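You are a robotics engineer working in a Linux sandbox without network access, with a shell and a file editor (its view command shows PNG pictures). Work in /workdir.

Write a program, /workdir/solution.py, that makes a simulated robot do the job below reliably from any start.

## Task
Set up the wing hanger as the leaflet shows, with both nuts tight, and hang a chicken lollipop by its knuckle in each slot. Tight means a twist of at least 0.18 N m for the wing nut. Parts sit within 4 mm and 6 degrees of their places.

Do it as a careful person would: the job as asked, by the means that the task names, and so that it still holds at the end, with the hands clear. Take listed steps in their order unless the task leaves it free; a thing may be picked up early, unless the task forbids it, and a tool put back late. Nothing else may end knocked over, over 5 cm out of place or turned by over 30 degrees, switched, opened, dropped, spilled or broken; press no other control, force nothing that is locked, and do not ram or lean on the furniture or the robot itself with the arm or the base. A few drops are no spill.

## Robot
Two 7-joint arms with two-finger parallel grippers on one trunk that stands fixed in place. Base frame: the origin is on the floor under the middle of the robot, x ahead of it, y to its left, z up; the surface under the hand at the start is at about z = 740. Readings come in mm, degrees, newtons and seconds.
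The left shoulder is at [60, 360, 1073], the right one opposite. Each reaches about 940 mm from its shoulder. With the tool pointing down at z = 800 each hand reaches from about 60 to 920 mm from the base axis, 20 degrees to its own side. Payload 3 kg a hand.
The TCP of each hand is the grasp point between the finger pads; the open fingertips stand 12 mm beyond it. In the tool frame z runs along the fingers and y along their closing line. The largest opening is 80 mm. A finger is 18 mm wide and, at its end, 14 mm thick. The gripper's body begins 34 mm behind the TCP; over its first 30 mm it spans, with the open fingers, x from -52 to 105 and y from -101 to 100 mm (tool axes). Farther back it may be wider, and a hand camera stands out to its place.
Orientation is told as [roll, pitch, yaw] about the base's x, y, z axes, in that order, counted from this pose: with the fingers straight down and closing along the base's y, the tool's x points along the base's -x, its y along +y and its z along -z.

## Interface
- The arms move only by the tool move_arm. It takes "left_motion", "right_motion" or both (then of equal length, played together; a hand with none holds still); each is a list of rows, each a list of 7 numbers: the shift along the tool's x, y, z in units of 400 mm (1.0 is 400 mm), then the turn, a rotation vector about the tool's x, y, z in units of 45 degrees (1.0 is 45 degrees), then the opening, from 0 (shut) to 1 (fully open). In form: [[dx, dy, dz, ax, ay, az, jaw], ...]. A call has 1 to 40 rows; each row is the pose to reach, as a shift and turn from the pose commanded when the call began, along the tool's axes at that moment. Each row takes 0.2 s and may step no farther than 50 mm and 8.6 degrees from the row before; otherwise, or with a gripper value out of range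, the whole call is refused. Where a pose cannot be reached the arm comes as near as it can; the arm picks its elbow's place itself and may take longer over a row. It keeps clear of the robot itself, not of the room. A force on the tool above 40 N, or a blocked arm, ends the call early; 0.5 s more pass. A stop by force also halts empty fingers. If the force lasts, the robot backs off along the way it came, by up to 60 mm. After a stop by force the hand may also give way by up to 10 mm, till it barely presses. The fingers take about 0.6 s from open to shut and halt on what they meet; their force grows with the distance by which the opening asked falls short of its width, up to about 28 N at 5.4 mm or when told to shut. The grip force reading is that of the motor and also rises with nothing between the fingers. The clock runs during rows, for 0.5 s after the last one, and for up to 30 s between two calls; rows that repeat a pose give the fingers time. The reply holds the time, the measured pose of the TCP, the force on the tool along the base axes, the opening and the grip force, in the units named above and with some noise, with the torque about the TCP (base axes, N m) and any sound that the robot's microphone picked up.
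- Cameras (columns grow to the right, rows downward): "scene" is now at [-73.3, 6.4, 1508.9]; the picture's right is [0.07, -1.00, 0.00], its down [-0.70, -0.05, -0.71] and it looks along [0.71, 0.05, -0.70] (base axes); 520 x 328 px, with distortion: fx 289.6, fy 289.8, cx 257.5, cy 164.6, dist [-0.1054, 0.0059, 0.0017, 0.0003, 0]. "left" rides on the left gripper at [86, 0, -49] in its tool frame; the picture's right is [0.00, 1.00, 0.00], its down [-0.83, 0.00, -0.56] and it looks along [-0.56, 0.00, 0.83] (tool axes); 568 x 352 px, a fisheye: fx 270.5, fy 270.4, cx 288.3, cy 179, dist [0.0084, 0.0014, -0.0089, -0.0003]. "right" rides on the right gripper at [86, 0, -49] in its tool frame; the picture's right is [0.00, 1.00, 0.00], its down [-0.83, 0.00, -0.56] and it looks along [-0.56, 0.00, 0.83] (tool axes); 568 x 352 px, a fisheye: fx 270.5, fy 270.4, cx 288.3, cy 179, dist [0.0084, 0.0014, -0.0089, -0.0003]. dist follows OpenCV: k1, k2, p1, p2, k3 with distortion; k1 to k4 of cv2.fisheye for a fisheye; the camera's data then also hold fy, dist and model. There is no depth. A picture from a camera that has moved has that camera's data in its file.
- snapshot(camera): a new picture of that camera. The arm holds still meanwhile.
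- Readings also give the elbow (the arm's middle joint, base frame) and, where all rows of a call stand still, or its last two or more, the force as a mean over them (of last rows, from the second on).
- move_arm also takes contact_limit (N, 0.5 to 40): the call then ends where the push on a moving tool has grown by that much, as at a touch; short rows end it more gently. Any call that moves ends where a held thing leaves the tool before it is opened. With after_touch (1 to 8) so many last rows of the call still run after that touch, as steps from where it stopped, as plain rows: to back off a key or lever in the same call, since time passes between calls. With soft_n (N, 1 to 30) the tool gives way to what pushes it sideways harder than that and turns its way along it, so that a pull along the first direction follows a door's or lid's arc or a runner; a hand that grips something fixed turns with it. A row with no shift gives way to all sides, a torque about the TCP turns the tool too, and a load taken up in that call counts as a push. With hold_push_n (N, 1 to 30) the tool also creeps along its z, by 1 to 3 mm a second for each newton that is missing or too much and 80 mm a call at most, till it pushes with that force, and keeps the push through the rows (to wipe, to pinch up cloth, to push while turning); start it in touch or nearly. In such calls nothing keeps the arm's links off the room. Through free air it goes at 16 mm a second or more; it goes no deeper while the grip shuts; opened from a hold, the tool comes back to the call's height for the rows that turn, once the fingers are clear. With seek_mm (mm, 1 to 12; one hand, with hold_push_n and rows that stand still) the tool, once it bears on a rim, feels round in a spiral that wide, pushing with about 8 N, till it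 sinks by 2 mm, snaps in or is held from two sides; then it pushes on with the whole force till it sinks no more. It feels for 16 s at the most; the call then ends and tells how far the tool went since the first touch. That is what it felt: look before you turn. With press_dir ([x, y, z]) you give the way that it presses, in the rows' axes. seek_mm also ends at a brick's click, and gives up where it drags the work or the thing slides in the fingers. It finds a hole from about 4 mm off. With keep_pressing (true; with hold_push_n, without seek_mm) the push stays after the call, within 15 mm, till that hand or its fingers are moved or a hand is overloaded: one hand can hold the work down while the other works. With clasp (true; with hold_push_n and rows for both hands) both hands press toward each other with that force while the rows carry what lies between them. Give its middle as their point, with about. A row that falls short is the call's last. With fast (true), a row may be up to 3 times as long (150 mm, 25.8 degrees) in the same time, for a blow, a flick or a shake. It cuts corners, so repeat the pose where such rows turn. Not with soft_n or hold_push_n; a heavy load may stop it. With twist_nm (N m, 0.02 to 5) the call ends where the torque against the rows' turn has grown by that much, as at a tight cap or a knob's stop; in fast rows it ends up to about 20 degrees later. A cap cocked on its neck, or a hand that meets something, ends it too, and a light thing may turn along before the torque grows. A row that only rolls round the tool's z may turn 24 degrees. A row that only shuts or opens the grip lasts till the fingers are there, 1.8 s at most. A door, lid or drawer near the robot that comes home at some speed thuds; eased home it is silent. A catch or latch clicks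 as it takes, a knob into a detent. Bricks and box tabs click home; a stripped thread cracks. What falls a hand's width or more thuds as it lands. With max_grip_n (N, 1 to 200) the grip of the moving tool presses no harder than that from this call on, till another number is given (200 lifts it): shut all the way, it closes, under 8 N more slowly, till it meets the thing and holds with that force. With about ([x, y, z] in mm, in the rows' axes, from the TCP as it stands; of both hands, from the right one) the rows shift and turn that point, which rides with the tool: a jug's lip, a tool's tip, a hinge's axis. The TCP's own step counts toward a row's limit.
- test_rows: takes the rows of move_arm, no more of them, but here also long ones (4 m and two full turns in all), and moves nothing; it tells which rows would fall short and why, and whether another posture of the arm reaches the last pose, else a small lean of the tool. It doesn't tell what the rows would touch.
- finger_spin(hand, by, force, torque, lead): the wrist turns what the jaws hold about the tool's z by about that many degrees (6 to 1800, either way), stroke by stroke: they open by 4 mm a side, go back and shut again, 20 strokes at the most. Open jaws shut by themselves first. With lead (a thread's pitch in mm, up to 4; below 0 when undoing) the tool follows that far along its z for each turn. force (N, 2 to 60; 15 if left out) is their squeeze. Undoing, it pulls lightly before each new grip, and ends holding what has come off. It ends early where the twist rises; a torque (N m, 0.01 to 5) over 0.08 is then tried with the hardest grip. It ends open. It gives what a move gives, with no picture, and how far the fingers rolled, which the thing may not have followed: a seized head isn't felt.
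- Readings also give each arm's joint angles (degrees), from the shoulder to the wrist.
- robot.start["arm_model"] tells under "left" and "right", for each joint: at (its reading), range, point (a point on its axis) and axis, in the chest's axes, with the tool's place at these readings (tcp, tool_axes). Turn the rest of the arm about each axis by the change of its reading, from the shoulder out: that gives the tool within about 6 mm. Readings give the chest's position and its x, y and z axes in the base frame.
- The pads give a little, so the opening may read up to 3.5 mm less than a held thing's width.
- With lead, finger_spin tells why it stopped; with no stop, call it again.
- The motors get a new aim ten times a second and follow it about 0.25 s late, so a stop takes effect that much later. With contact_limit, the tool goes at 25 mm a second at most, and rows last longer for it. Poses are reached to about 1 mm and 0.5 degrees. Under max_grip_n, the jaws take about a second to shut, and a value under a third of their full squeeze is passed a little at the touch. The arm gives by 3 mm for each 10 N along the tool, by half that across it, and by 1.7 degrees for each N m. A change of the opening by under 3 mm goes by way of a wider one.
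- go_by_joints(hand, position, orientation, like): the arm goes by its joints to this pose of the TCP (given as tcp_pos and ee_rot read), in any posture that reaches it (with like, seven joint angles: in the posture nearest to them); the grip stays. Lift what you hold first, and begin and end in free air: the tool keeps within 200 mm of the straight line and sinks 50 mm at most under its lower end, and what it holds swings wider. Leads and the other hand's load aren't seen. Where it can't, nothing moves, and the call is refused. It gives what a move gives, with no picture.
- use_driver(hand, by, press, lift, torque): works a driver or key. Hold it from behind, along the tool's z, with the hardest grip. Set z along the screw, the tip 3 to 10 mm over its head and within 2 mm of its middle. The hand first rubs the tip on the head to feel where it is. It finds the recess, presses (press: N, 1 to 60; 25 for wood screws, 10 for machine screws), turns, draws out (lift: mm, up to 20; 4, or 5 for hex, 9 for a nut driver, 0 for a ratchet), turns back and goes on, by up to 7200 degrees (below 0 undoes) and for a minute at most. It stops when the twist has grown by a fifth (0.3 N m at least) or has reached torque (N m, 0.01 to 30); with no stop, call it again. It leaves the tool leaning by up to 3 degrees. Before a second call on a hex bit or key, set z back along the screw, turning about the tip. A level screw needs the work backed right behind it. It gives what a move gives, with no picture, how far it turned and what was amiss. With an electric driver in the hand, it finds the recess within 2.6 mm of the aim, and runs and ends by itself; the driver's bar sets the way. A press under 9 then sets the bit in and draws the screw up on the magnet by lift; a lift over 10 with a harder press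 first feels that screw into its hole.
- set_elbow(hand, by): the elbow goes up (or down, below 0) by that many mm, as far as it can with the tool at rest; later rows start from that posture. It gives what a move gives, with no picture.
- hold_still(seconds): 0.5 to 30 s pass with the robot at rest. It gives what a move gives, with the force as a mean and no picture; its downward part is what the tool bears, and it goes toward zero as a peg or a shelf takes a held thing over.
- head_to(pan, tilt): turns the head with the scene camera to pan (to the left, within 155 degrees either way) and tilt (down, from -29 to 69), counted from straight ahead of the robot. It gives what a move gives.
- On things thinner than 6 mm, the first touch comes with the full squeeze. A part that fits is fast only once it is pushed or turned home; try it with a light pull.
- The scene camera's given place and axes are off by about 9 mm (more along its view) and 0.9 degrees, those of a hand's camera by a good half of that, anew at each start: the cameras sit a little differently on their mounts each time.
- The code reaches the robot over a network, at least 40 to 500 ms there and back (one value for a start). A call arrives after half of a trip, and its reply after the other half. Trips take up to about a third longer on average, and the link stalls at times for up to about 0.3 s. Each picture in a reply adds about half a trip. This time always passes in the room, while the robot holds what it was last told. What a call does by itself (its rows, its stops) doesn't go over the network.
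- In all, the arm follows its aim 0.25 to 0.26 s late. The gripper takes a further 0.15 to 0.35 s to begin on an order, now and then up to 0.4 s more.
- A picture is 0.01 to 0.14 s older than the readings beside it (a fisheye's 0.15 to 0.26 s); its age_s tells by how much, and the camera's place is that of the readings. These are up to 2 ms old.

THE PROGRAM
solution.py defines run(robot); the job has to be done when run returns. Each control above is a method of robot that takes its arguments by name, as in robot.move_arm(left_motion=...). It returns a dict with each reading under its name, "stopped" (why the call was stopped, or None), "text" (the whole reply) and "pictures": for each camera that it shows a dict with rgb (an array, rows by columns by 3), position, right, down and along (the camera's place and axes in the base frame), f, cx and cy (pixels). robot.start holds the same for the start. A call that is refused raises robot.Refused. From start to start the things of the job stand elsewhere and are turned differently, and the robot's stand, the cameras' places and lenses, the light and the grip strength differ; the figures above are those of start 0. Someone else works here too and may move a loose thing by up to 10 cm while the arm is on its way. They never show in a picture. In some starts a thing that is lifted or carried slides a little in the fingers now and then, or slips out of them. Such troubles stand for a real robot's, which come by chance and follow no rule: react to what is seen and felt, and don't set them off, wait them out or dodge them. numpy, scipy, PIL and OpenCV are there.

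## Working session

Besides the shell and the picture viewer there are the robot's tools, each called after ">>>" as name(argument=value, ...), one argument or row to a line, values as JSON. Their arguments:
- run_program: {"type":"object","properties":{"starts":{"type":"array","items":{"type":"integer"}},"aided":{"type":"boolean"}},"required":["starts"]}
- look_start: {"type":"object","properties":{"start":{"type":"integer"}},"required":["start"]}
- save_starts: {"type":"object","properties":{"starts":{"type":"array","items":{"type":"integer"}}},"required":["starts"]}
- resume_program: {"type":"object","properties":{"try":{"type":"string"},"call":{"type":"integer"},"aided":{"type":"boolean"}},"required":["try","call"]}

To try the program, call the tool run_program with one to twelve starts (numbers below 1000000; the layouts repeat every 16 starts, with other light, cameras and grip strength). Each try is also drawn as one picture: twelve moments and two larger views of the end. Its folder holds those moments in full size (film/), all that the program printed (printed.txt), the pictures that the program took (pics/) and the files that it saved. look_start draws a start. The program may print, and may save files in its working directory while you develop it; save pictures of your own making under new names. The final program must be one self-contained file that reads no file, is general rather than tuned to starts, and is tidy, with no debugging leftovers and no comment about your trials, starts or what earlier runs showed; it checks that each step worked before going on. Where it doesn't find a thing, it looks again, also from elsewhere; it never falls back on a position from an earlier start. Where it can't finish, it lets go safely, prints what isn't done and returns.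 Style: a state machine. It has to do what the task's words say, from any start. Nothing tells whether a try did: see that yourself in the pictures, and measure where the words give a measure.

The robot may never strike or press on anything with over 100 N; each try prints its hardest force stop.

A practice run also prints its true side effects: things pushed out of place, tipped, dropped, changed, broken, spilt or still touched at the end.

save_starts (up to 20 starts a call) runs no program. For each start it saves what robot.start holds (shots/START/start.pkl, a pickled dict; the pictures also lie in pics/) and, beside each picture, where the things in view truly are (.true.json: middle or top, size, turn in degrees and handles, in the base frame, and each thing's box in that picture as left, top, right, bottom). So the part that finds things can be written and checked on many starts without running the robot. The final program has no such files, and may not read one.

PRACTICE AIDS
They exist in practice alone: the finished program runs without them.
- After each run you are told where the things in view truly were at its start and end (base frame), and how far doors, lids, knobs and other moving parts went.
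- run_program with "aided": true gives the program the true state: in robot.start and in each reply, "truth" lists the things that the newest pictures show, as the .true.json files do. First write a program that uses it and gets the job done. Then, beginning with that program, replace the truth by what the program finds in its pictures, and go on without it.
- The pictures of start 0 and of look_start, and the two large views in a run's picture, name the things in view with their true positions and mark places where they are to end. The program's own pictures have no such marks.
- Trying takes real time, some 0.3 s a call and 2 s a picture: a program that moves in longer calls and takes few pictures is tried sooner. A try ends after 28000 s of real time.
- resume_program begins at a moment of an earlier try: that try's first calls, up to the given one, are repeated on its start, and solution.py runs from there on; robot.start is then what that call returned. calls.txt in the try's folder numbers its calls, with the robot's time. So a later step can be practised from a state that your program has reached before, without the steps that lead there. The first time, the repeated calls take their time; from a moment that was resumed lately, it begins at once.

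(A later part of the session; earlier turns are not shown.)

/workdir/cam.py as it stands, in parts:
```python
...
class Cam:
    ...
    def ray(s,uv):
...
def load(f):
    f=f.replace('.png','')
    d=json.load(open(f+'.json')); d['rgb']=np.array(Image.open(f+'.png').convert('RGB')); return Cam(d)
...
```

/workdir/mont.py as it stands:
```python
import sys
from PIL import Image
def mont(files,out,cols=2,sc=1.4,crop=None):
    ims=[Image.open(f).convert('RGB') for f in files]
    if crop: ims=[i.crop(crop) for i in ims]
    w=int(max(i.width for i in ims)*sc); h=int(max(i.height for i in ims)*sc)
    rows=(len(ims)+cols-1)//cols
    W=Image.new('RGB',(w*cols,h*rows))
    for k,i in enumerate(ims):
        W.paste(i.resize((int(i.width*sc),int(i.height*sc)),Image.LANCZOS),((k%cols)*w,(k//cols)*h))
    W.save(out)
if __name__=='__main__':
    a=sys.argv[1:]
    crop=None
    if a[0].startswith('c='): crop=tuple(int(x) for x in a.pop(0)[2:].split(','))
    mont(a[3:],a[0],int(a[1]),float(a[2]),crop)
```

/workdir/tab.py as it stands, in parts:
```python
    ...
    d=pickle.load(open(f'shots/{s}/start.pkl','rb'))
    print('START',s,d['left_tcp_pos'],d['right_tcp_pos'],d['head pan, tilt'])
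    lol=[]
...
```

View /workdir/v/a.png

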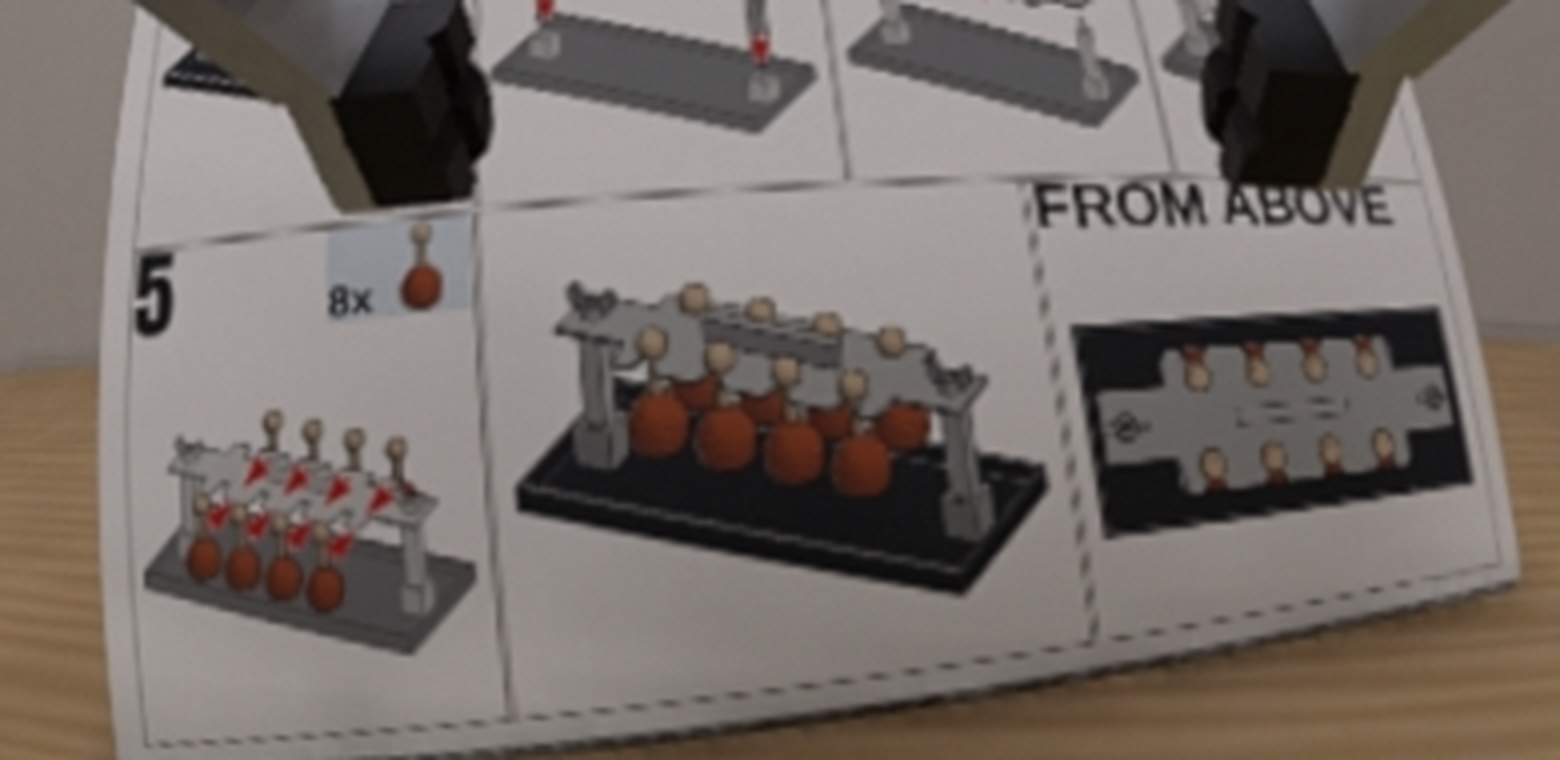

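View /workdir/v/b.png

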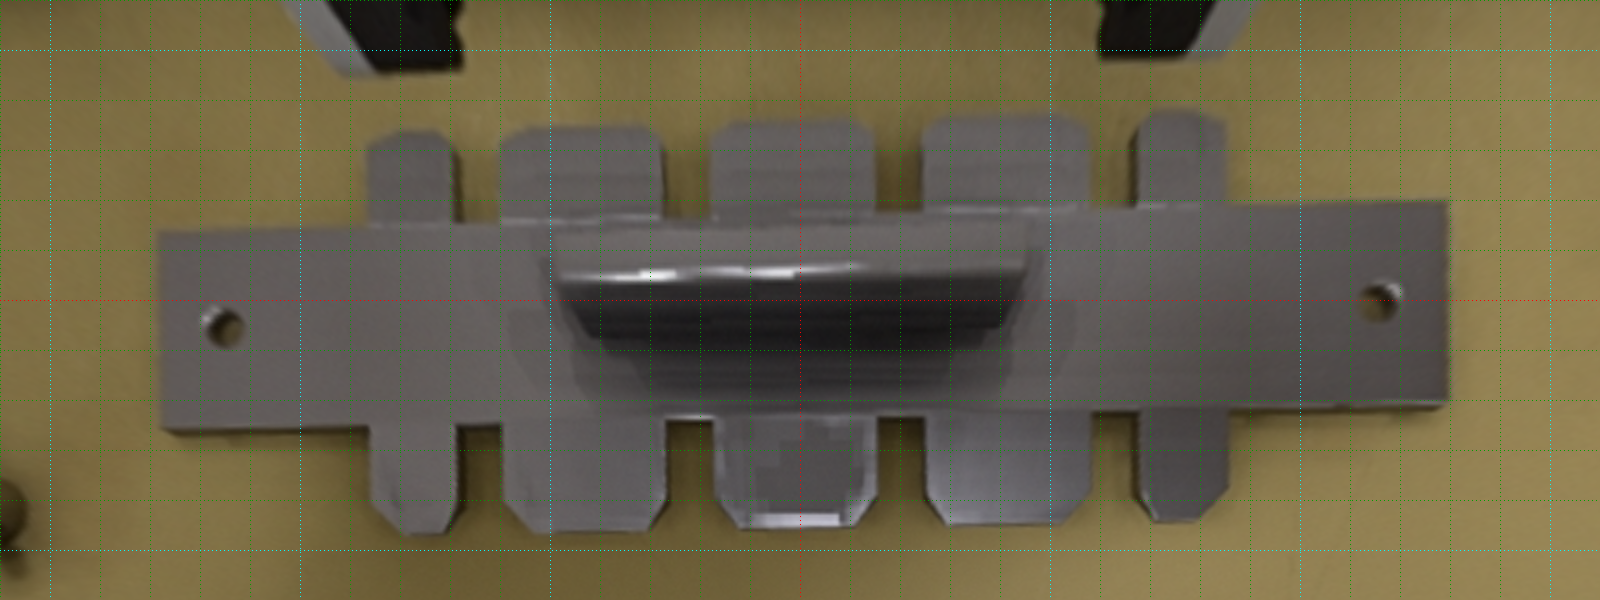

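```bash
cd /workdir; cat > base.py <<'E'
import numpy as np, time, pickle, os, sys
from scipy.spatial.transform import Rotation as Rot
np.set_printoptions(precision=2,suppress=True,linewidth=160)
R0=np.diag([-1.,1,-1])
def rpy(r,p,y): return Rot.from_euler('xyz',[r,p,y],degrees=True).as_matrix()@R0
def yp(y,p=0,r=0): return Rot.from_euler('ZYX',[y,p,r],degrees=True).as_matrix()@R0
class B:
    def __init__(s,robot):
        s.r=robot; s.last=robot.start; s.jaw={h:(1. if s.last[h+'_finger_gap']>78 else 0.) for h in ('left','right')}
        s.cmd={h:s.pose(h) for h in s.jaw}; s.shots=[]
    def pose(s,h): return np.array(s.last[h+'_tcp_pos']), rpy(*s.last[h+'_ee_rot'])
    def rep(s,h,tag=''):
        p,R=s.pose(h); c,C=s.cmd[h]; L=s.last
        print(tag,h,p,L[h+'_ee_rot'],'err',p-c,Rot.from_matrix(R@C.T).as_rotvec(degrees=True),'F',L[h+'_ft_force'],'T',L[h+'_ft_torque'],'gap',L[h+'_finger_gap'],L[h+'_finger_force'],'t',L['time'],L['stopped'] or '')
        known=('time','left_','right_','chest','head pan','left joints','right joints')
        ex=[l for l in L['text'].split('\n') if not l.startswith(known)]
        if ex: print('    >>',ex)
    def go(s,h,p=None,R=None,jaw=None,step=40,rstep=7.5,hold=0,**k):
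        p0,Rr=s.cmd[h]
        if p is None: p=p0
        if R is None: R=Rr
        p=np.array(p,float)
        if jaw is not None: s.jaw[h]=jaw
        d=Rr.T@(p-p0); rv=Rot.from_matrix(Rr.T@R).as_rotvec(degrees=True)
        n=int(max(1,np.ceil(np.linalg.norm(d)/step),np.ceil(np.linalg.norm(rv)/rstep)))
        rows=[list(d*i/n/400)+list(rv*i/n/45)+[s.jaw[h]] for i in range(1,n+1)]
        rows+=[rows[-1]]*hold
        s.last=s.r.move_arm(**{h+'_motion':rows},**k)
        s.cmd[h]=(p,R)
        s.rep(h,'go')
        if s.last['stopped'] or 'hold_push_n' in k or 'soft_n' in k: s.cmd[h]=s.pose(h)
        return s.last
    def call(s,h,name,**k):
        s.last=getattr(s.r,name)(**k); s.rep(h,name); s.cmd[h]=s.pose(h); return s.last
    def snap(s,c,tag=''):
        r=s.r.snapshot(camera=c)
        d=r['pictures'][c]; d['tag']=tag; d['cam']=c; d['read']={k:v for k,v in s.last.items() if k not in('pictures','truth')}; d['truth']=r.get('truth')
        s.shots.append(d); pickle.dump(s.shots,open('shots.pkl','wb'))
        return d
    def truth(s,name,c='scene'):
        T=s.snap(c)['truth']
        if isinstance(T,dict): T=T.get('things',T)
        o=[t for t in T if name in t['name']]
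        for t in o: print('   truth',t['name'],t['centre'],t['yaw'],t['tilt'],t['foot_top_z'])
        return o
E
cat > solution.py <<'E'
import sys; sys.path.insert(0,'/workdir')
from base import *
def run(robot):
    b=B(robot)
    print(robot.start['truth'][:2] if isinstance(robot.start['truth'],list) else robot.start['truth'])
    b.go('right',[450,-480,1050],yp(0))
    h='left'
    for p,y,pi,ro in [([730,60,950],0,0,0),([730,60,860],0,0,0),([700,80,930],0,-25,0),([730,100,920],-60,0,0),([730,60,930],-90,10,0),([730,60,930],-130,0,0),([730,60,930],-40,0,-20),([720,60,930],0,0,20),([720,60,930],45,-10,0),([700,60,930],90,0,0),([640,100,940],30,10,0),([600,100,860],0,0,0),([680,120,1020],0,-10,0)]:
        b.go(h,p,yp(y,pi,ro)); b.snap(h)
    b.go(h,[700,180,950],yp(0))
    b.go(h,hold=2)
    b.snap(h)
    for d in [[1,0,0],[1,0,0],[0,1,0],[0,1,0],[-.5,0,0],[-.5,0,0],[-.5,0,0],[0,-.5,0],[0,-.5,0],[0,0,-1],[0,0,-1],[0,0,-10],[0,0,-10],[0,0,10],[10,0,0],[0,10,0]]:
        b.go(h,b.cmd[h][0]+d)
    b.call(h,'hold_still',seconds=1)
    for j in (0.5,0.2,0):
        b.go(h,jaw=j); b.snap(h)
    b.go(h,[450,480,1050],yp(0),jaw=1)
    h='right'
    for p,y,pi,ro in [([730,40,950],0,0,0),([730,40,860],0,0,0),([700,40,930],0,-25,0),([730,20,920],60,0,0),([730,40,930],90,10,0),([730,40,930],130,0,0),([730,40,930],40,0,20),([720,40,930],0,0,-20),([720,20,930],-45,-10,0),([640,0,940],-30,10,0),([600,60,860],0,0,0),([680,0,1020],0,-10,0)]:
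        b.go(h,p,yp(y,pi,ro)); b.snap(h)
    b.go('right',[450,-480,1050],yp(0)); b.snap('scene')
E
```

```text
(no output)
```

>>> run_program(
  starts=[0],
  aided=true,
)

```text
start 0: the program ran to its end; ended at 85 s after 80 calls; force stops 0; side effects: none; picture: runs/004_start0/film.png
truly, at the start (base frame, mm): hanger post middle [685.0, 275.0, 808.0], turned -90.0 degrees; hanger post middle [755.0, 275.0, 808.0], turned -90.0 degrees; slotted rail middle [580.0, 100.0, 761.0], turned -90.0 degrees; chicken lollipop middle [603.0, -252.0, 796.0], turned 78.0 degrees; chicken lollipop middle [629.0, -311.0, 792.0], turned 30.0 degrees; chicken lollipop middle [704.0, -250.0, 796.0], turned -90.0 degrees; chicken lollipop middle [735.0, -349.0, 782.0], turned -114.0 degrees; chicken lollipop middle [584.0, -121.0, 792.0], turned -141.0 degrees; chicken lollipop middle [637.0, -180.0, 796.0], turned -90.0 degrees; chicken lollipop middle [704.0, -180.0, 796.0], turned -90.0 degrees; chicken lollipop middle [775.0, -227.0, 796.0], turned -87.0 degrees; wing nut middle [542.0, 283.0, 760.0], turned -149.0 degrees; wing nut middle [615.0, 459.0, 747.0], turned 179.0 degrees; steel dish middle [670.0, -215.0, 756.0], turned -90.0 degrees; yellow prep board middle [670.0, 60.0, 755.0], turned -90.0 degrees; drip pan middle [730.0, 60.0, 766.0], turned -90.0 degrees
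truly, at the end (base frame, mm): hanger post middle [685.0, 275.0, 808.0], turned -90.0 degrees; hanger post middle [755.0, 275.0, 808.0], turned -90.0 degrees; slotted rail middle [580.0, 100.0, 761.0], turned -90.0 degrees; chicken lollipop middle [603.0, -252.0, 796.0], turned 78.0 degrees; chicken lollipop middle [629.0, -311.0, 792.0], turned 30.0 degrees; chicken lollipop middle [704.0, -250.0, 796.0], turned -90.0 degrees; chicken lollipop middle [735.0, -349.0, 782.0], turned -114.0 degrees; chicken lollipop middle [584.0, -121.0, 792.0], turned -141.0 degrees; chicken lollipop middle [637.0, -180.0, 796.0], turned -90.0 degrees; chicken lollipop middle [704.0, -180.0, 796.0], turned -90.0 degrees; chicken lollipop middle [775.0, -227.0, 796.0], turned -87.0 degrees; wing nut middle [542.0, 283.0, 760.0], turned -149.0 degrees; wing nut middle [615.0, 459.0, 747.0], turned 179.0 degrees; yellow drumette middle [820.0, -449.0, 759.0], turned -2.0 degrees; red drumette middle [820.0, -512.0, 758.0], turned 176.0 degrees; oblong dish middle [820.0, -450.0, 746.0], turned 180.0 degrees
.0 0.1 t 48.9 
go left [711.4 190.8 938.3] [0.2, -0.2, -0.2] err [0. 0. 0.] [0. 0. 0.] F [0.6, -0.6, -0.3] T [0.01, 0.01, 0.02] gap 16.0 0.1 t 50.2 
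go left [711.4 190.8 938.4] [0.2, -0.2, -0.2] err [0.  0.  0.1] [0. 0. 0.] F [-0.1, 0.8, -0.8] T [0.01, -0.02, -0.01] gap 0.0 22.3 t 51.6 
go left [ 448.9  480.3 1050.9] [-0.2, 0.0, 0.1] err [-1.1  0.3  0.9] [-0.2 -0.   0.1] F [1.1, 0.6, -0.6] T [-0.03, 0.01, 0.0] gap 80.0 0.1 t 54.5 
go right [730.9  40.  951.3] [-0.1, 0.1, -0.1] err [0.9 0.  1.3] [-0.1  0.1 -0.1] F [-0.2, 0.9, 0.3] T [0.01, 0.01, -0.02] gap 80.3 0.0 t 58.1 
go right [730.3  38.  862.1] [0.0, 0.0, 0.0] err [ 0.3 -2.   2.1] [0. 0. 0.] F [-0.1, -1.4, 0.0] T [-0.01, -0.04, -0.02] gap 80.3 0.1 t 59.5 
go right [700.2  39.4 930.9] [0.1, -25.1, -0.2] err [ 0.2 -0.6  0.9] [ 0.09 -0.1  -0.16] F [-0.8, -0.5, 0.1] T [-0.01, -0.01, 0.01] gap 80.3 0.0 t 61.2 
go right [729.3  19.5 920.5] [-0.1, 0.1, 60.1] err [-0.7 -0.5  0.5] [-0.14 -0.04  0.1 ] F [0.3, 0.8, 0.8] T [-0.03, -0.03, 0.0] gap 80.3 0.0 t 63.8 
go right [729.5  39.6 931.3] [-0.1, 9.9, 90.0] err [-0.5 -0.4  1.3] [ 0.1  -0.1   0.02] F [-0.4, 0.8, -0.8] T [0.0, -0.02, -0.01] gap 80.3 0.1 t 65.5 
go right [729.7  40.4 930.1] [0.0, -0.1, 130.2] err [-0.3  0.4  0.1] [0.08 0.06 0.2 ] F [1.1, -0.6, -0.4] T [-0.01, 0.0, 0.0] gap 80.3 0.1 t 67.5 
go right [729.5  39.8 930.6] [19.9, 0.3, 39.8] err [-0.5 -0.2  0.6] [-0.27  0.17 -0.2 ] F [0.1, 0.2, 0.4] T [-0.05, -0.01, 0.0] gap 80.3 0.1 t 70.8 
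go right [720.6  39.7 929.2] [-15.6, 1.3, 4.4] err [ 0.6 -0.3 -0.8] [4.35 1.47 4.35] F [-0.9, 0.5, -0.1] T [-0.04, -0.04, -0.02] gap 80.3 0.0 t 73.3 
    >> ['right hand out of reach, approached as far as the arm can: row 8 (row 8: the arm is stretched; short by 1.0 mm and 7.0 degrees)']
go right [721.4  19.3 927.9] [2.4, -5.8, -41.0] err [ 1.4 -0.7 -2.1] [4.6  1.45 4.33] F [0.0, -0.7, 0.4] T [-0.03, -0.01, -0.01] gap 80.3 0.0 t 75.5 
go right [643.4  -7.4 938.8] [3.5, 13.4, -24.6] err [ 3.4 -7.4 -1.2] [4.61 1.45 4.69] F [1.2, 0.6, 0.3] T [-0.04, 0.0, 0.0] gap 80.3 0.1 t 77.1 
go right [595.8  54.3 865.2] [4.7, 1.4, 4.9] err [-4.2 -5.7  5.2] [4.64 1.6  4.84] F [0.0, -0.7, -0.1] T [0.03, 0.0, -0.02] gap 80.3 0.1 t 78.9 
go right [ 685.8   -9.2 1018.1] [4.5, -8.6, 4.0] err [ 5.8 -9.2 -1.9] [4.39 1.55 4.73] F [0.7, 0.7, -1.0] T [-0.02, 0.01, -0.01] gap 80.3 0.0 t 81.3 
go right [ 494.9 -506.2 1018. ] [4.7, 1.2, 4.9] err [ 44.9 -26.2 -32. ] [4.65 1.4  4.85] F [-0.4, 1.1, 1.1] T [-0.02, 0.03, 0.04] gap 80.3 0.1 t 84.9
```

```bash
cd /workdir; cat runs/004*/printed.txt | cut -c1-130
```

```text
[{'name': 'hanger post', 'centre': [685.0, 275.0, 808.0], 'size': [14.0, 14.0, 117.0], 'yaw': -90.0, 'tilt': 0, 'foot_top_z': [750
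go right [ 448.5 -478.6 1050.5] [0.2, -0.1, 0.1] err [-1.5  1.4  0.5] [ 0.2 -0.1  0.1] F [0.7, 0.6, 0.7] T [-0.02, -0.01, -0.03] g
go left [730.7  61.1 949.7] [0.1, 0.2, 0.0] err [ 0.7  1.1 -0.3] [ 0.1  0.2 -0. ] F [-1.1, -0.1, 0.2] T [0.01, -0.02, 0.0] gap 80.
go left [730.8  59.9 862. ] [0.0, 0.0, 0.0] err [ 0.8 -0.1  2. ] [0. 0. 0.] F [-0.1, -0.2, 0.3] T [0.01, -0.02, 0.0] gap 80.1 0.1 
go left [700.2  79.7 930.6] [-0.2, -25.1, 0.2] err [ 0.2 -0.3  0.6] [-0.18 -0.1   0.12] F [-1.1, -1.1, 0.0] T [0.03, -0.07, 0.02] 
go left [729.7 100.6 920.2] [0.0, -0.2, -60.0] err [-0.3  0.6  0.2] [-0.17 -0.1  -0.  ] F [-0.2, -0.3, 0.7] T [-0.01, -0.05, 0.0] 
go left [729.5  60.4 929.2] [0.0, 9.9, -90.1] err [-0.5  0.4 -0.8] [-0.1  0.  -0.1] F [-0.2, -0.4, -0.1] T [0.0, 0.05, -0.02] gap 
go left [729.4  60.1 929.6] [-0.1, -0.1, -130.2] err [-0.6  0.1 -0.4] [-0.01  0.14 -0.2 ] F [0.2, -0.1, -0.8] T [-0.01, 0.01, 0.01
go left [730.   60.  930.3] [-20.0, 0.1, -39.6] err [0.  0.  0.3] [0.06 0.08 0.4 ] F [-0.3, -0.1, 0.2] T [0.02, -0.02, -0.03] gap 
go left [720.1  61.  929.7] [19.9, -0.1, 0.1] err [ 0.1  1.  -0.3] [-0.1 -0.1  0.1] F [0.4, 0.7, 1.0] T [-0.05, 0.01, 0.01] gap 80
go left [720.2  60.3 930.7] [-0.2, -9.9, 45.4] err [0.2 0.3 0.7] [-0.21 -0.07  0.37] F [1.0, 0.0, 0.2] T [0.0, 0.01, -0.01] gap 80
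go left [700.1  60.2 930.3] [0.1, 0.1, 89.9] err [0.1 0.2 0.3] [-0.1  0.1 -0.1] F [-0.5, -0.7, 0.2] T [0.0, 0.01, 0.02] gap 80.1 0
go left [640.2  99.8 939.7] [-0.1, 10.0, 29.9] err [ 0.2 -0.2 -0.3] [-0.09 -0.05 -0.08] F [1.0, -1.4, 0.6] T [0.01, 0.01, -0.01] g
go left [600.7 100.4 861.2] [0.2, -0.2, -0.2] err [0.7 0.4 1.2] [ 0.2 -0.2 -0.2] F [0.4, 0.9, 0.5] T [-0.01, 0.0, 0.0] gap 80.1 0.
go left [ 679.7  119.4 1020.8] [-0.2, -9.6, -0.1] err [-0.3 -0.6  0.8] [-0.2   0.4  -0.13] F [0.1, -0.6, -0.4] T [0.0, -0.01, 0.02
go left [698.7 180.7 951.2] [0.1, -0.2, -0.2] err [-1.3  0.7  1.2] [ 0.1 -0.2 -0.2] F [-0.3, -0.2, 1.0] T [0.0, 0.0, 0.06] gap 80.
go left [698.7 180.8 951.1] [0.2, -0.2, -0.2] err [-1.3  0.8  1.1] [ 0.2 -0.2 -0.2] F [-0.2, -0.2, -0.4] T [0.01, 0.02, 0.01] gap 
go left [700.9 181.  951.1] [0.2, -0.2, -0.2] err [-0.1  1.   1.1] [ 0.2 -0.2 -0.2] F [0.8, 0.0, -0.6] T [-0.01, 0.0, 0.03] gap 80
go left [702.  180.1 950.7] [0.2, -0.2, -0.2] err [0.  0.1 0.7] [ 0.2 -0.2 -0.2] F [-0.2, 0.8, -0.4] T [0.0, -0.01, -0.01] gap 80.
go left [702.  181.3 950.7] [0.2, -0.2, -0.2] err [0.  0.3 0.7] [ 0.2 -0.2 -0.2] F [0.0, -0.2, 0.2] T [0.02, 0.01, 0.0] gap 80.1 0
go left [701.9 182.3 950.5] [0.2, -0.2, -0.2] err [-0.1  0.3  0.5] [ 0.2 -0.2 -0.2] F [-0.1, -0.1, 0.2] T [-0.04, 0.0, -0.01] gap 
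go left [701.9 181.9 949.8] [0.2, -0.2, -0.2] err [ 0.4 -0.1 -0.2] [ 0.2 -0.2 -0.2] F [0.1, -0.1, -0.3] T [0.01, -0.03, -0.01] gap
go left [701.9 181.9 949.8] [0.2, -0.2, -0.2] err [ 0.9 -0.1 -0.2] [ 0.2 -0.2 -0.2] F [0.0, -0.9, 0.4] T [0.01, 0.01, 0.04] gap 80
go left [701.9 181.9 949.8] [0.2, -0.2, -0.2] err [ 1.4 -0.1 -0.2] [ 0.2 -0.2 -0.2] F [-0.1, -0.5, -0.1] T [0.03, -0.02, 0.0] gap 
go left [701.9 181.9 949.8] [0.2, -0.2, -0.2] err [ 1.4  0.4 -0.2] [ 0.2 -0.2 -0.2] F [0.3, -0.3, -0.3] T [0.02, 0.0, -0.02] gap 8
go left [700.9 181.  949.8] [0.2, -0.2, -0.2] err [ 0.4  0.  -0.2] [ 0.2 -0.2 -0.2] F [0.0, 0.8, 0.1] T [0.01, 0.03, -0.01] gap 80
go left [701.1 181.2 948.9] [0.2, -0.2, -0.2] err [ 0.6  0.2 -0.1] [ 0.2 -0.2 -0.2] F [0.7, 0.5, 0.8] T [0.01, -0.01, 0.01] gap 80
go left [700.9 182.  947.8] [0.2, -0.2, -0.2] err [ 0.4  1.  -0.2] [ 0.2 -0.2 -0.2] F [0.1, -0.1, 0.6] T [0.03, 0.04, -0.01] gap 8
go left [701.  182.2 938.6] [0.2, -0.2, -0.2] err [0.5 1.2 0.6] [ 0.2 -0.2 -0.2] F [-0.4, 0.9, -0.2] T [-0.01, 0.01, -0.03] gap 80
go left [701.1 181.5 927.5] [0.2, -0.2, -0.2] err [ 0.6  0.5 -0.5] [ 0.2 -0.2 -0.2] F [-1.1, -1.0, -0.3] T [-0.01, -0.03, 0.0] gap
go left [700.2 181.  938.1] [0.2, -0.2, -0.2] err [-0.3  0.   0.1] [ 0.2 -0.2 -0.2] F [-0.6, 0.4, -1.7] T [-0.01, -0.01, 0.01] gap
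go left [711.5 180.3 938.8] [0.2, -0.2, -0.2] err [ 1.  -0.7  0.8] [ 0.2 -0.2 -0.2] F [0.9, 0.4, 0.0] T [-0.01, -0.01, 0.0] gap 80
go left [711.3 190.6 938.3] [0.1, -0.2, -0.2] err [ 0.8 -0.4  0.3] [ 0.1 -0.2 -0.2] F [-0.5, 0.6, -0.2] T [0.02, 0.0, 0.02] gap 80
hold_still left [711.4 190.8 938.3] [0.2, -0.2, -0.2] err [ 0.9 -0.2  0.3] [ 0.2 -0.2 -0.2] F [0.2, 0.4, 0.3] T [0.02, 0.0, 0.0] g
go left [711.4 190.8 938.3] [0.2, -0.2, -0.2] err [0. 0. 0.] [0. 0. 0.] F [-0.6, -0.8, 0.7] T [-0.01, -0.02, -0.04] gap 40.0 0.1 t
go left [711.4 190.8 938.3] [0.2, -0.2, -0.2] err [0. 0. 0.] [0. 0. 0.] F [0.6, -0.6, -0.3] T [0.01, 0.01, 0.02] gap 16.0 0.1 t 50
go left [711.4 190.8 938.4] [0.2, -0.2, -0.2] err [0.  0.  0.1] [0. 0. 0.] F [-0.1, 0.8, -0.8] T [0.01, -0.02, -0.01] gap 0.0 22.3
go left [ 448.9  480.3 1050.9] [-0.2, 0.0, 0.1] err [-1.1  0.3  0.9] [-0.2 -0.   0.1] F [1.1, 0.6, -0.6] T [-0.03, 0.01, 0.0] gap 
go right [730.9  40.  951.3] [-0.1, 0.1, -0.1] err [0.9 0.  1.3] [-0.1  0.1 -0.1] F [-0.2, 0.9, 0.3] T [0.01, 0.01, -0.02] gap 80.
go right [730.3  38.  862.1] [0.0, 0.0, 0.0] err [ 0.3 -2.   2.1] [0. 0. 0.] F [-0.1, -1.4, 0.0] T [-0.01, -0.04, -0.02] gap 80.3 
go right [700.2  39.4 930.9] [0.1, -25.1, -0.2] err [ 0.2 -0.6  0.9] [ 0.09 -0.1  -0.16] F [-0.8, -0.5, 0.1] T [-0.01, -0.01, 0.01
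go right [729.3  19.5 920.5] [-0.1, 0.1, 60.1] err [-0.7 -0.5  0.5] [-0.14 -0.04  0.1 ] F [0.3, 0.8, 0.8] T [-0.03, -0.03, 0.0] ga
go right [729.5  39.6 931.3] [-0.1, 9.9, 90.0] err [-0.5 -0.4  1.3] [ 0.1  -0.1   0.02] F [-0.4, 0.8, -0.8] T [0.0, -0.02, -0.01] 
go right [729.7  40.4 930.1] [0.0, -0.1, 130.2] err [-0.3  0.4  0.1] [0.08 0.06 0.2 ] F [1.1, -0.6, -0.4] T [-0.01, 0.0, 0.0] gap 
go right [729.5  39.8 930.6] [19.9, 0.3, 39.8] err [-0.5 -0.2  0.6] [-0.27  0.17 -0.2 ] F [0.1, 0.2, 0.4] T [-0.05, -0.01, 0.0] ga
go right [720.6  39.7 929.2] [-15.6, 1.3, 4.4] err [ 0.6 -0.3 -0.8] [4.35 1.47 4.35] F [-0.9, 0.5, -0.1] T [-0.04, -0.04, -0.02] g
    >> ['right hand out of reach, approached as far as the arm can: row 8 (row 8: the arm is stretched; short by 1.0 mm and 7.0 de
go right [721.4  19.3 927.9] [2.4, -5.8, -41.0] err [ 1.4 -0.7 -2.1] [4.6  1.45 4.33] F [0.0, -0.7, 0.4] T [-0.03, -0.01, -0.01] g
go right [643.4  -7.4 938.8] [3.5, 13.4, -24.6] err [ 3.4 -7.4 -1.2] [4.61 1.45 4.69] F [1.2, 0.6, 0.3] T [-0.04, 0.0, 0.0] gap 80
go right [595.8  54.3 865.2] [4.7, 1.4, 4.9] err [-4.2 -5.7  5.2] [4.64 1.6  4.84] F [0.0, -0.7, -0.1] T [0.03, 0.0, -0.02] gap 80
go right [ 685.8   -9.2 1018.1] [4.5, -8.6, 4.0] err [ 5.8 -9.2 -1.9] [4.39 1.55 4.73] F [0.7, 0.7, -1.0] T [-0.02, 0.01, -0.01] g
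go right [ 494.9 -506.2 1018. ] [4.7, 1.2, 4.9] err [ 44.9 -26.2 -32. ] [4.65 1.4  4.85] F [-0.4, 1.1, 1.1] T [-0.02, 0.03, 0.04] 
```

```bash
cd /workdir; cat > ba0.py <<'E'
import pickle,sys,time
from cam import *
from scipy.optimize import least_squares
from scipy.spatial.transform import Rotation as Rot
np.set_printoptions(precision=3,suppress=True,linewidth=160)
S=pickle.load(open(sys.argv[1],'rb'))
def feats(c):
    g=cv2.cvtColor(c.rgb,cv2.COLOR_RGB2GRAY)
    g=cv2.resize(g,None,fx=2,fy=2,interpolation=cv2.INTER_CUBIC)
    m=np.zeros(g.shape,np.uint8); cv2.circle(m,(576,358),540,255,-1); m[600:]=0
    m[470:,180:440]=0; m[470:,750:1000]=0
    k,d=cv2.SIFT_create(1500,contrastThreshold=0.01,enable_precise_upscale=True).detectAndCompute(g,m)
    d=np.sqrt(d/d.sum(1,keepdims=True))
    return (np.array([p.pt for p in k])+.5)/2-.5,d,np.array([p.size for p in k])/2
for h in ('left','right'):
    C=[Cam(s) for s in S if s['cam']==h][:13]
    F=[feats(c) for c in C]
    M=[]
    for i in range(len(C)):
        for j in range(i):
            mm=cv2.BFMatcher().knnMatch(F[i][1],F[j][1],k=2)
            for a,b in mm:
                if a.distance<0.72*b.distance and F[i][2][a.queryIdx]<8: M.append((i,j,*F[i][0][a.queryIdx],*F[j][0][a.trainIdx]))
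    M=np.array(M); I=M[:,0].astype(int); J=M[:,1].astype(int)
    Ms=np.array([c.M for c in C]); Ps=np.array([c.p for c in C])
    def res(x,full=False):
        c0=Cam(dict(position=[0,0,0],right=[1,0,0],down=[0,1,0],along=[0,0,1],f=C[0].f[0],fy=C[0].f[1],cx=C[0].c[0],cy=C[0].c[1],dist=C[0].k,model='fisheye'))
        if len(x)>6: c0.f=c0.f*(1+x[6]/100); c0.c=c0.c+x[7:9]; c0.k=c0.k+[x[9]/100,0,0,0]
        Q=Rot.from_rotvec(x[3:6],degrees=True).as_matrix()
        a=np.einsum('ni,nij->nj',c0.ray(M[:,2:4])@Q.T,Ms[I]); b=np.einsum('ni,nij->nj',c0.ray(M[:,4:6])@Q.T,Ms[J])
        pa=Ps[I]+np.einsum('i,nij->nj',x[:3],Ms[I]); pb=Ps[J]+np.einsum('i,nij->nj',x[:3],Ms[J])
        t=pb-pa; t/=np.linalg.norm(t,axis=1,keepdims=True)
        e=np.einsum('ni,ni->n',np.cross(a,b),t)/np.sqrt((np.cross(t,a)**2).sum(1)+(np.cross(t,b)**2).sum(1)+1e-4)*270
        return e
    x=np.zeros(6)
    for fs in (5,2,.7,.3):
        r=least_squares(res,x,loss='cauchy',f_scale=fs); x=r.x
    e=res(x); print(h,len(M),(abs(e)<1).sum(),x,np.median(abs(e)))
    print(np.sqrt(np.diag(np.linalg.inv(r.jac.T@r.jac)))*.3)
    r=least_squares(res,np.r_[x,0,0,0,0],loss='cauchy',f_scale=.3); e=res(r.x); print(r.x,np.median(abs(e)))
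    print(np.sqrt(np.diag(np.linalg.inv(r.jac.T@r.jac)))*.3)
    print([round(float(np.median(abs(res(x)[(I==i)|(J==i)]))),2) for i in range(len(C))])
    print([int(((abs(res(x))<1)&((I==i)|(J==i))).sum()) for i in range(len(C))])
E
time python3 ba0.py runs/004_start0/shots.pkl; python3 mont.py v/a.png 3 1.1 $(ls runs/004_start0/pics/*_left.png | tail -n +2 | head -15)
```

```text
left 4183 1880 [ -2.906   5.288 -11.474  -0.196  -0.008   1.27 ] 1.3337732537089566
[0.146 0.142 0.193 0.019 0.027 0.027]
[  0.847  -2.448 -21.633   1.9     0.021   1.364   3.09    2.714 -15.467   0.06 ] 1.2438582916040282
[0.237 0.245 0.229 0.093 0.151 0.027 0.095 0.833 0.552 0.08 ]
[2.09, 1.17, 0.85, 1.44, 1.27, 3.26, 0.81, 0.76, 0.78, 0.54, 1.69, 16.46, 1.36]
[151, 96, 525, 337, 435, 84, 294, 371, 486, 492, 115, 27, 347]
right 2776 1354 [-2.335  0.42  -4.641 -0.212  0.581 -0.121] 1.0509598848069577
[0.203 0.174 0.172 0.024 0.043 0.034]
[ -4.32   -3.447 -10.092   1.14    0.04   -0.186   2.001  -4.212  -9.553  -0.481] 0.9740943880932466
[0.248 0.372 0.554 0.124 0.143 0.036 0.188 0.744 0.797 0.108]
[1.69, 3.08, 0.68, 1.17, 0.68, 1.94, 0.93, 0.82, 0.71, 1.86, 38.47, 0.92]
[191, 72, 464, 225, 335, 172, 215, 246, 335, 79, 6, 368]
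real	0m28.359s
user	0m19.059s
sys	0m16.530s
```

View /workdir/v/a.png

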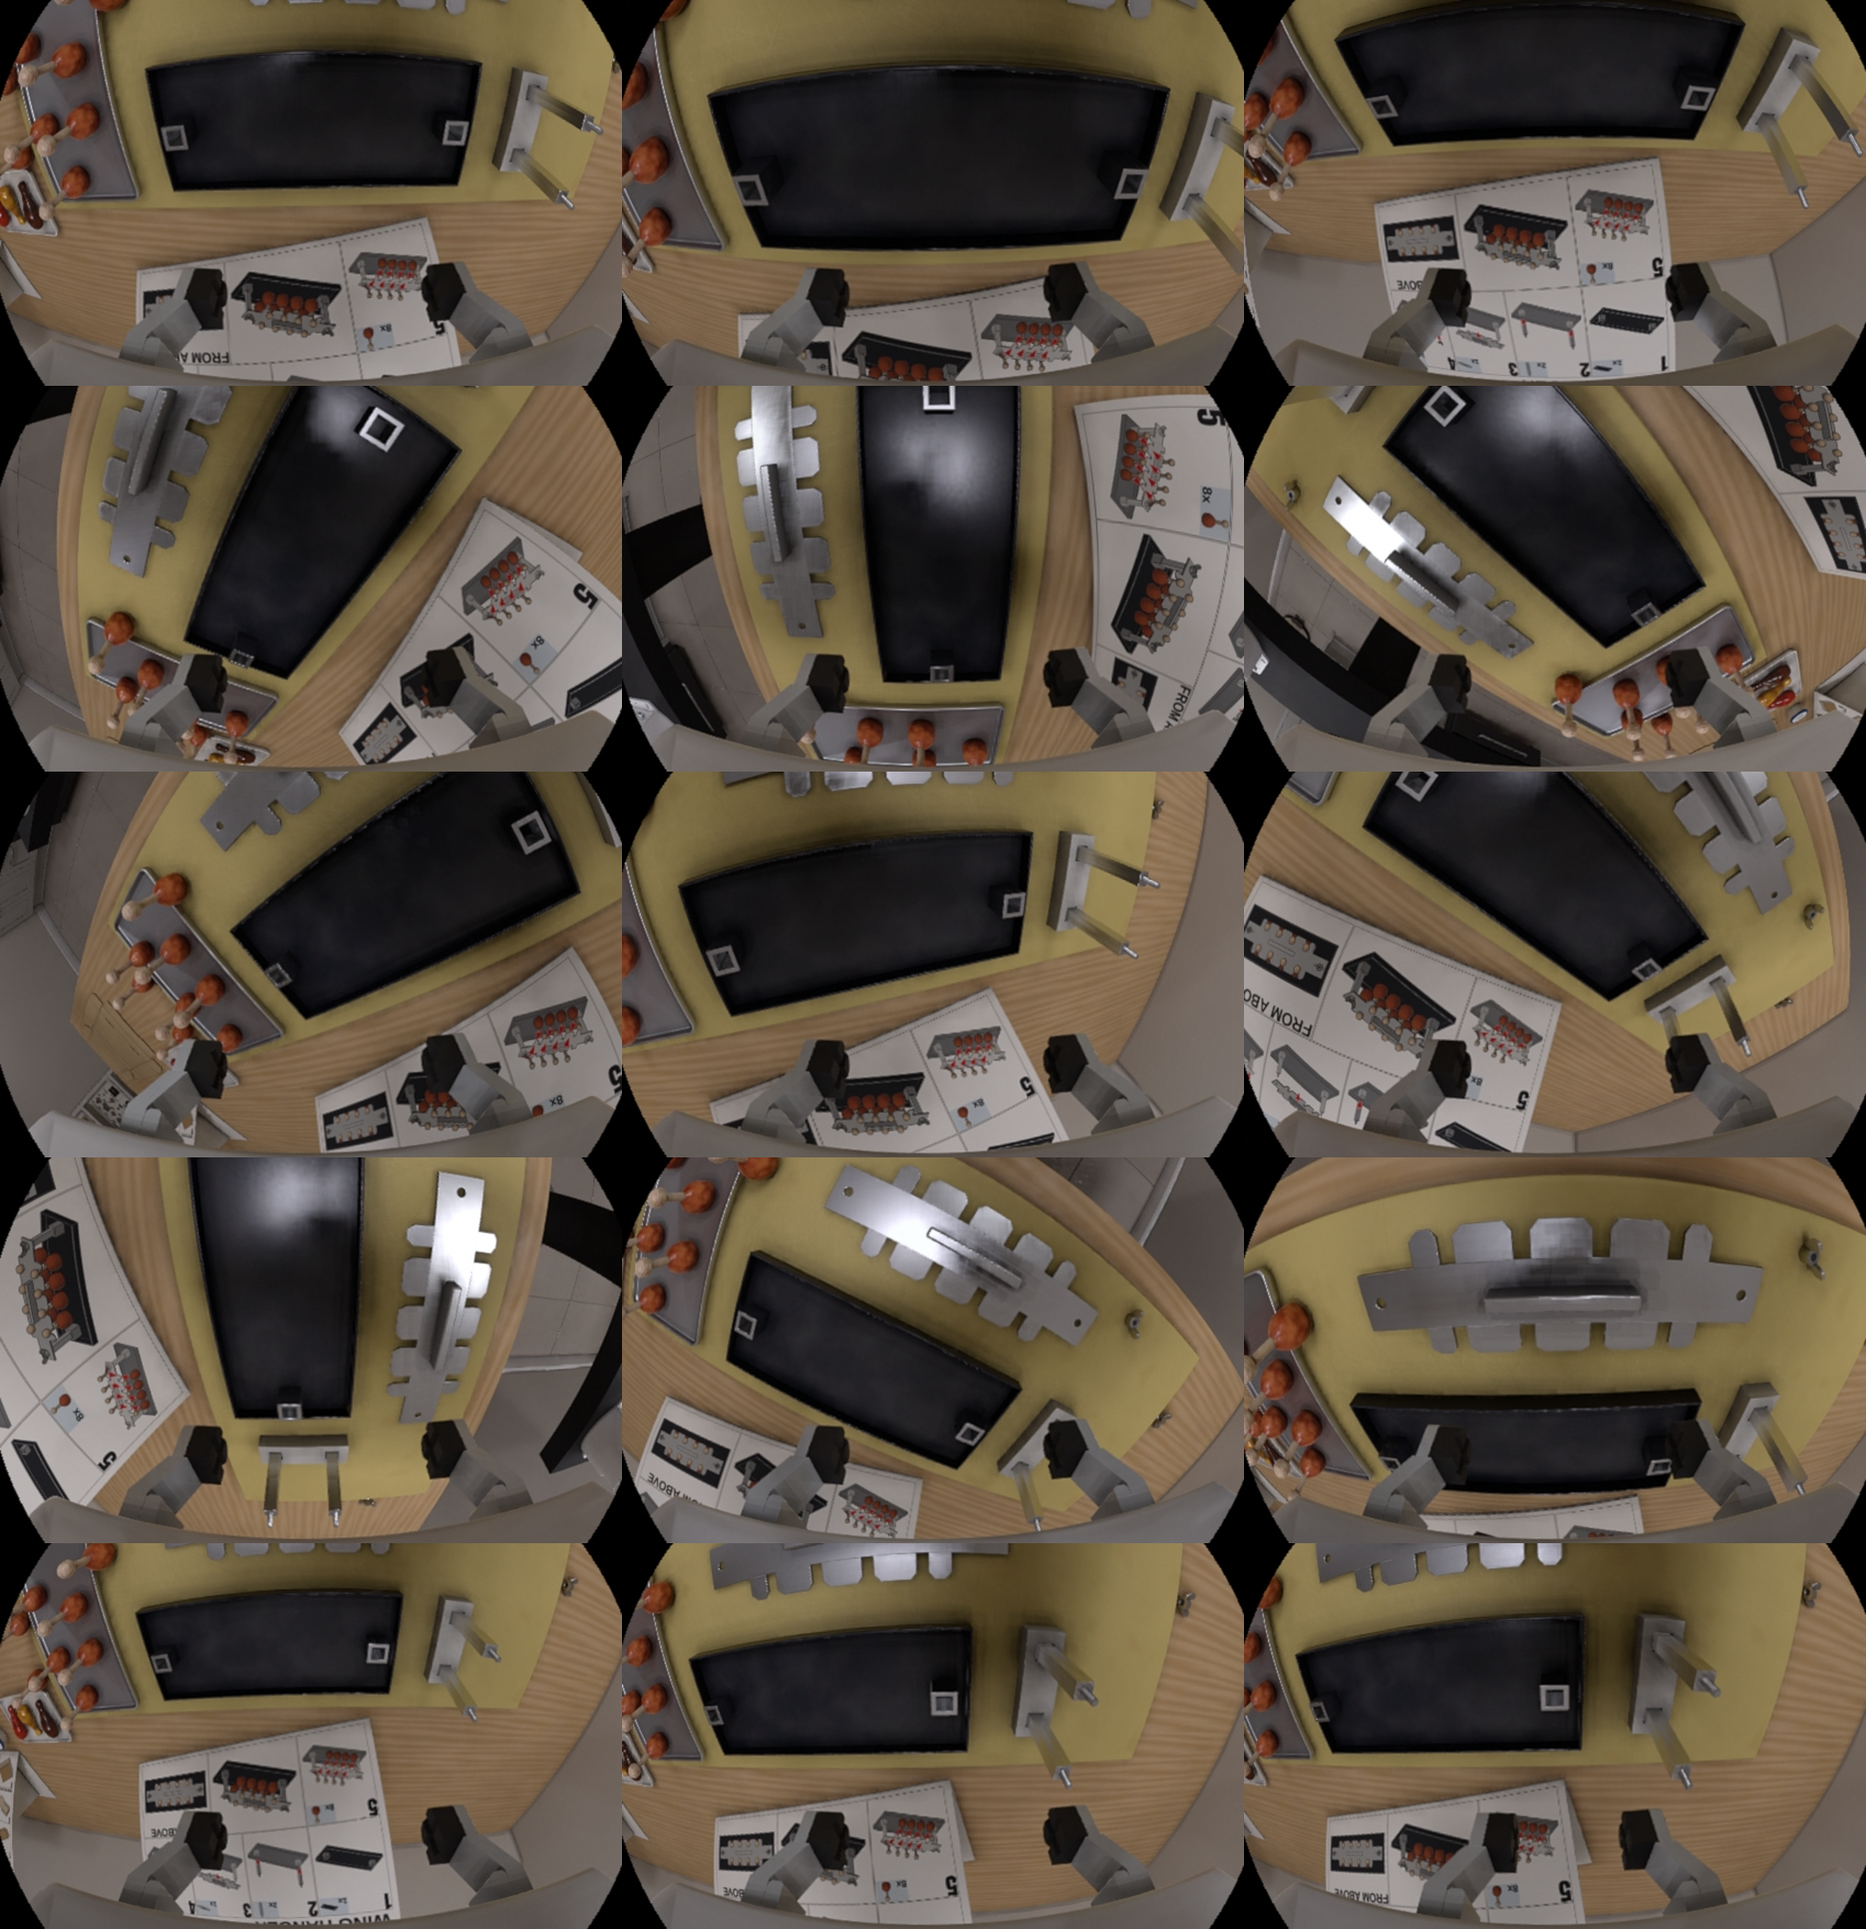

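```bash
cd /workdir; cat > solution.py <<'E'
import sys; sys.path.insert(0,'/workdir')
from base import *
import cv2
def run(robot):
    b=B(robot)
    b.go('right',[450,-480,1050],yp(0))
    def two(h,k):
        if k%3==0:
            a=b.r.snapshot(camera=h)['pictures'][h]
        b.r.hold_still(seconds=0.6); c=b.snap(h)
        if k%3==0:
            g=[cv2.cvtColor(x['rgb'],cv2.COLOR_RGB2GRAY) for x in (a,c)]
            p=cv2.goodFeaturesToTrack(g[0][:220],100,.02,8); q,_,_=cv2.calcOpticalFlowPyrLK(g[0],g[1],p,None)
            print('FLOW',np.median(np.linalg.norm(q-p,axis=2)),a['position']-c['position'],a['age_s'])
    h='left'
    for k,(p,y,pi,ro) in enumerate([([730,60,950],0,0,0),([730,60,860],0,0,0),([700,80,930],0,-25,0),([730,100,920],-60,0,0),([730,60,930],-90,10,0),([730,60,930],-130,0,0),([730,60,930],-40,0,-20),([720,60,930],0,0,20),([720,60,930],45,-10,0),([700,60,930],90,0,0),([640,100,940],30,10,0),([600,100,860],0,0,0),([680,120,1020],0,-10,0)]):
        b.go(h,p,yp(y,pi,ro)); two(h,k)
    b.go(h,[450,480,1050],yp(0),jaw=1)
    h='right'
    for k,(p,y,pi,ro) in enumerate([([730,40,950],0,0,0),([730,40,860],0,0,0),([700,40,930],0,-25,0),([730,20,920],60,0,0),([730,40,930],90,10,0),([730,40,930],130,0,0),([730,40,930],40,0,20),([700,0,930],0,0,-10),([720,20,930],-45,-10,0),([640,0,940],-30,10,0),([600,60,860],0,0,0),([680,0,1020],0,-10,0)]):
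        b.go(h,p,yp(y,pi,ro)); two(h,k)
    b.go('right',[450,-480,1050],yp(0)); b.snap('scene')
E
```

```text
(no output)
```

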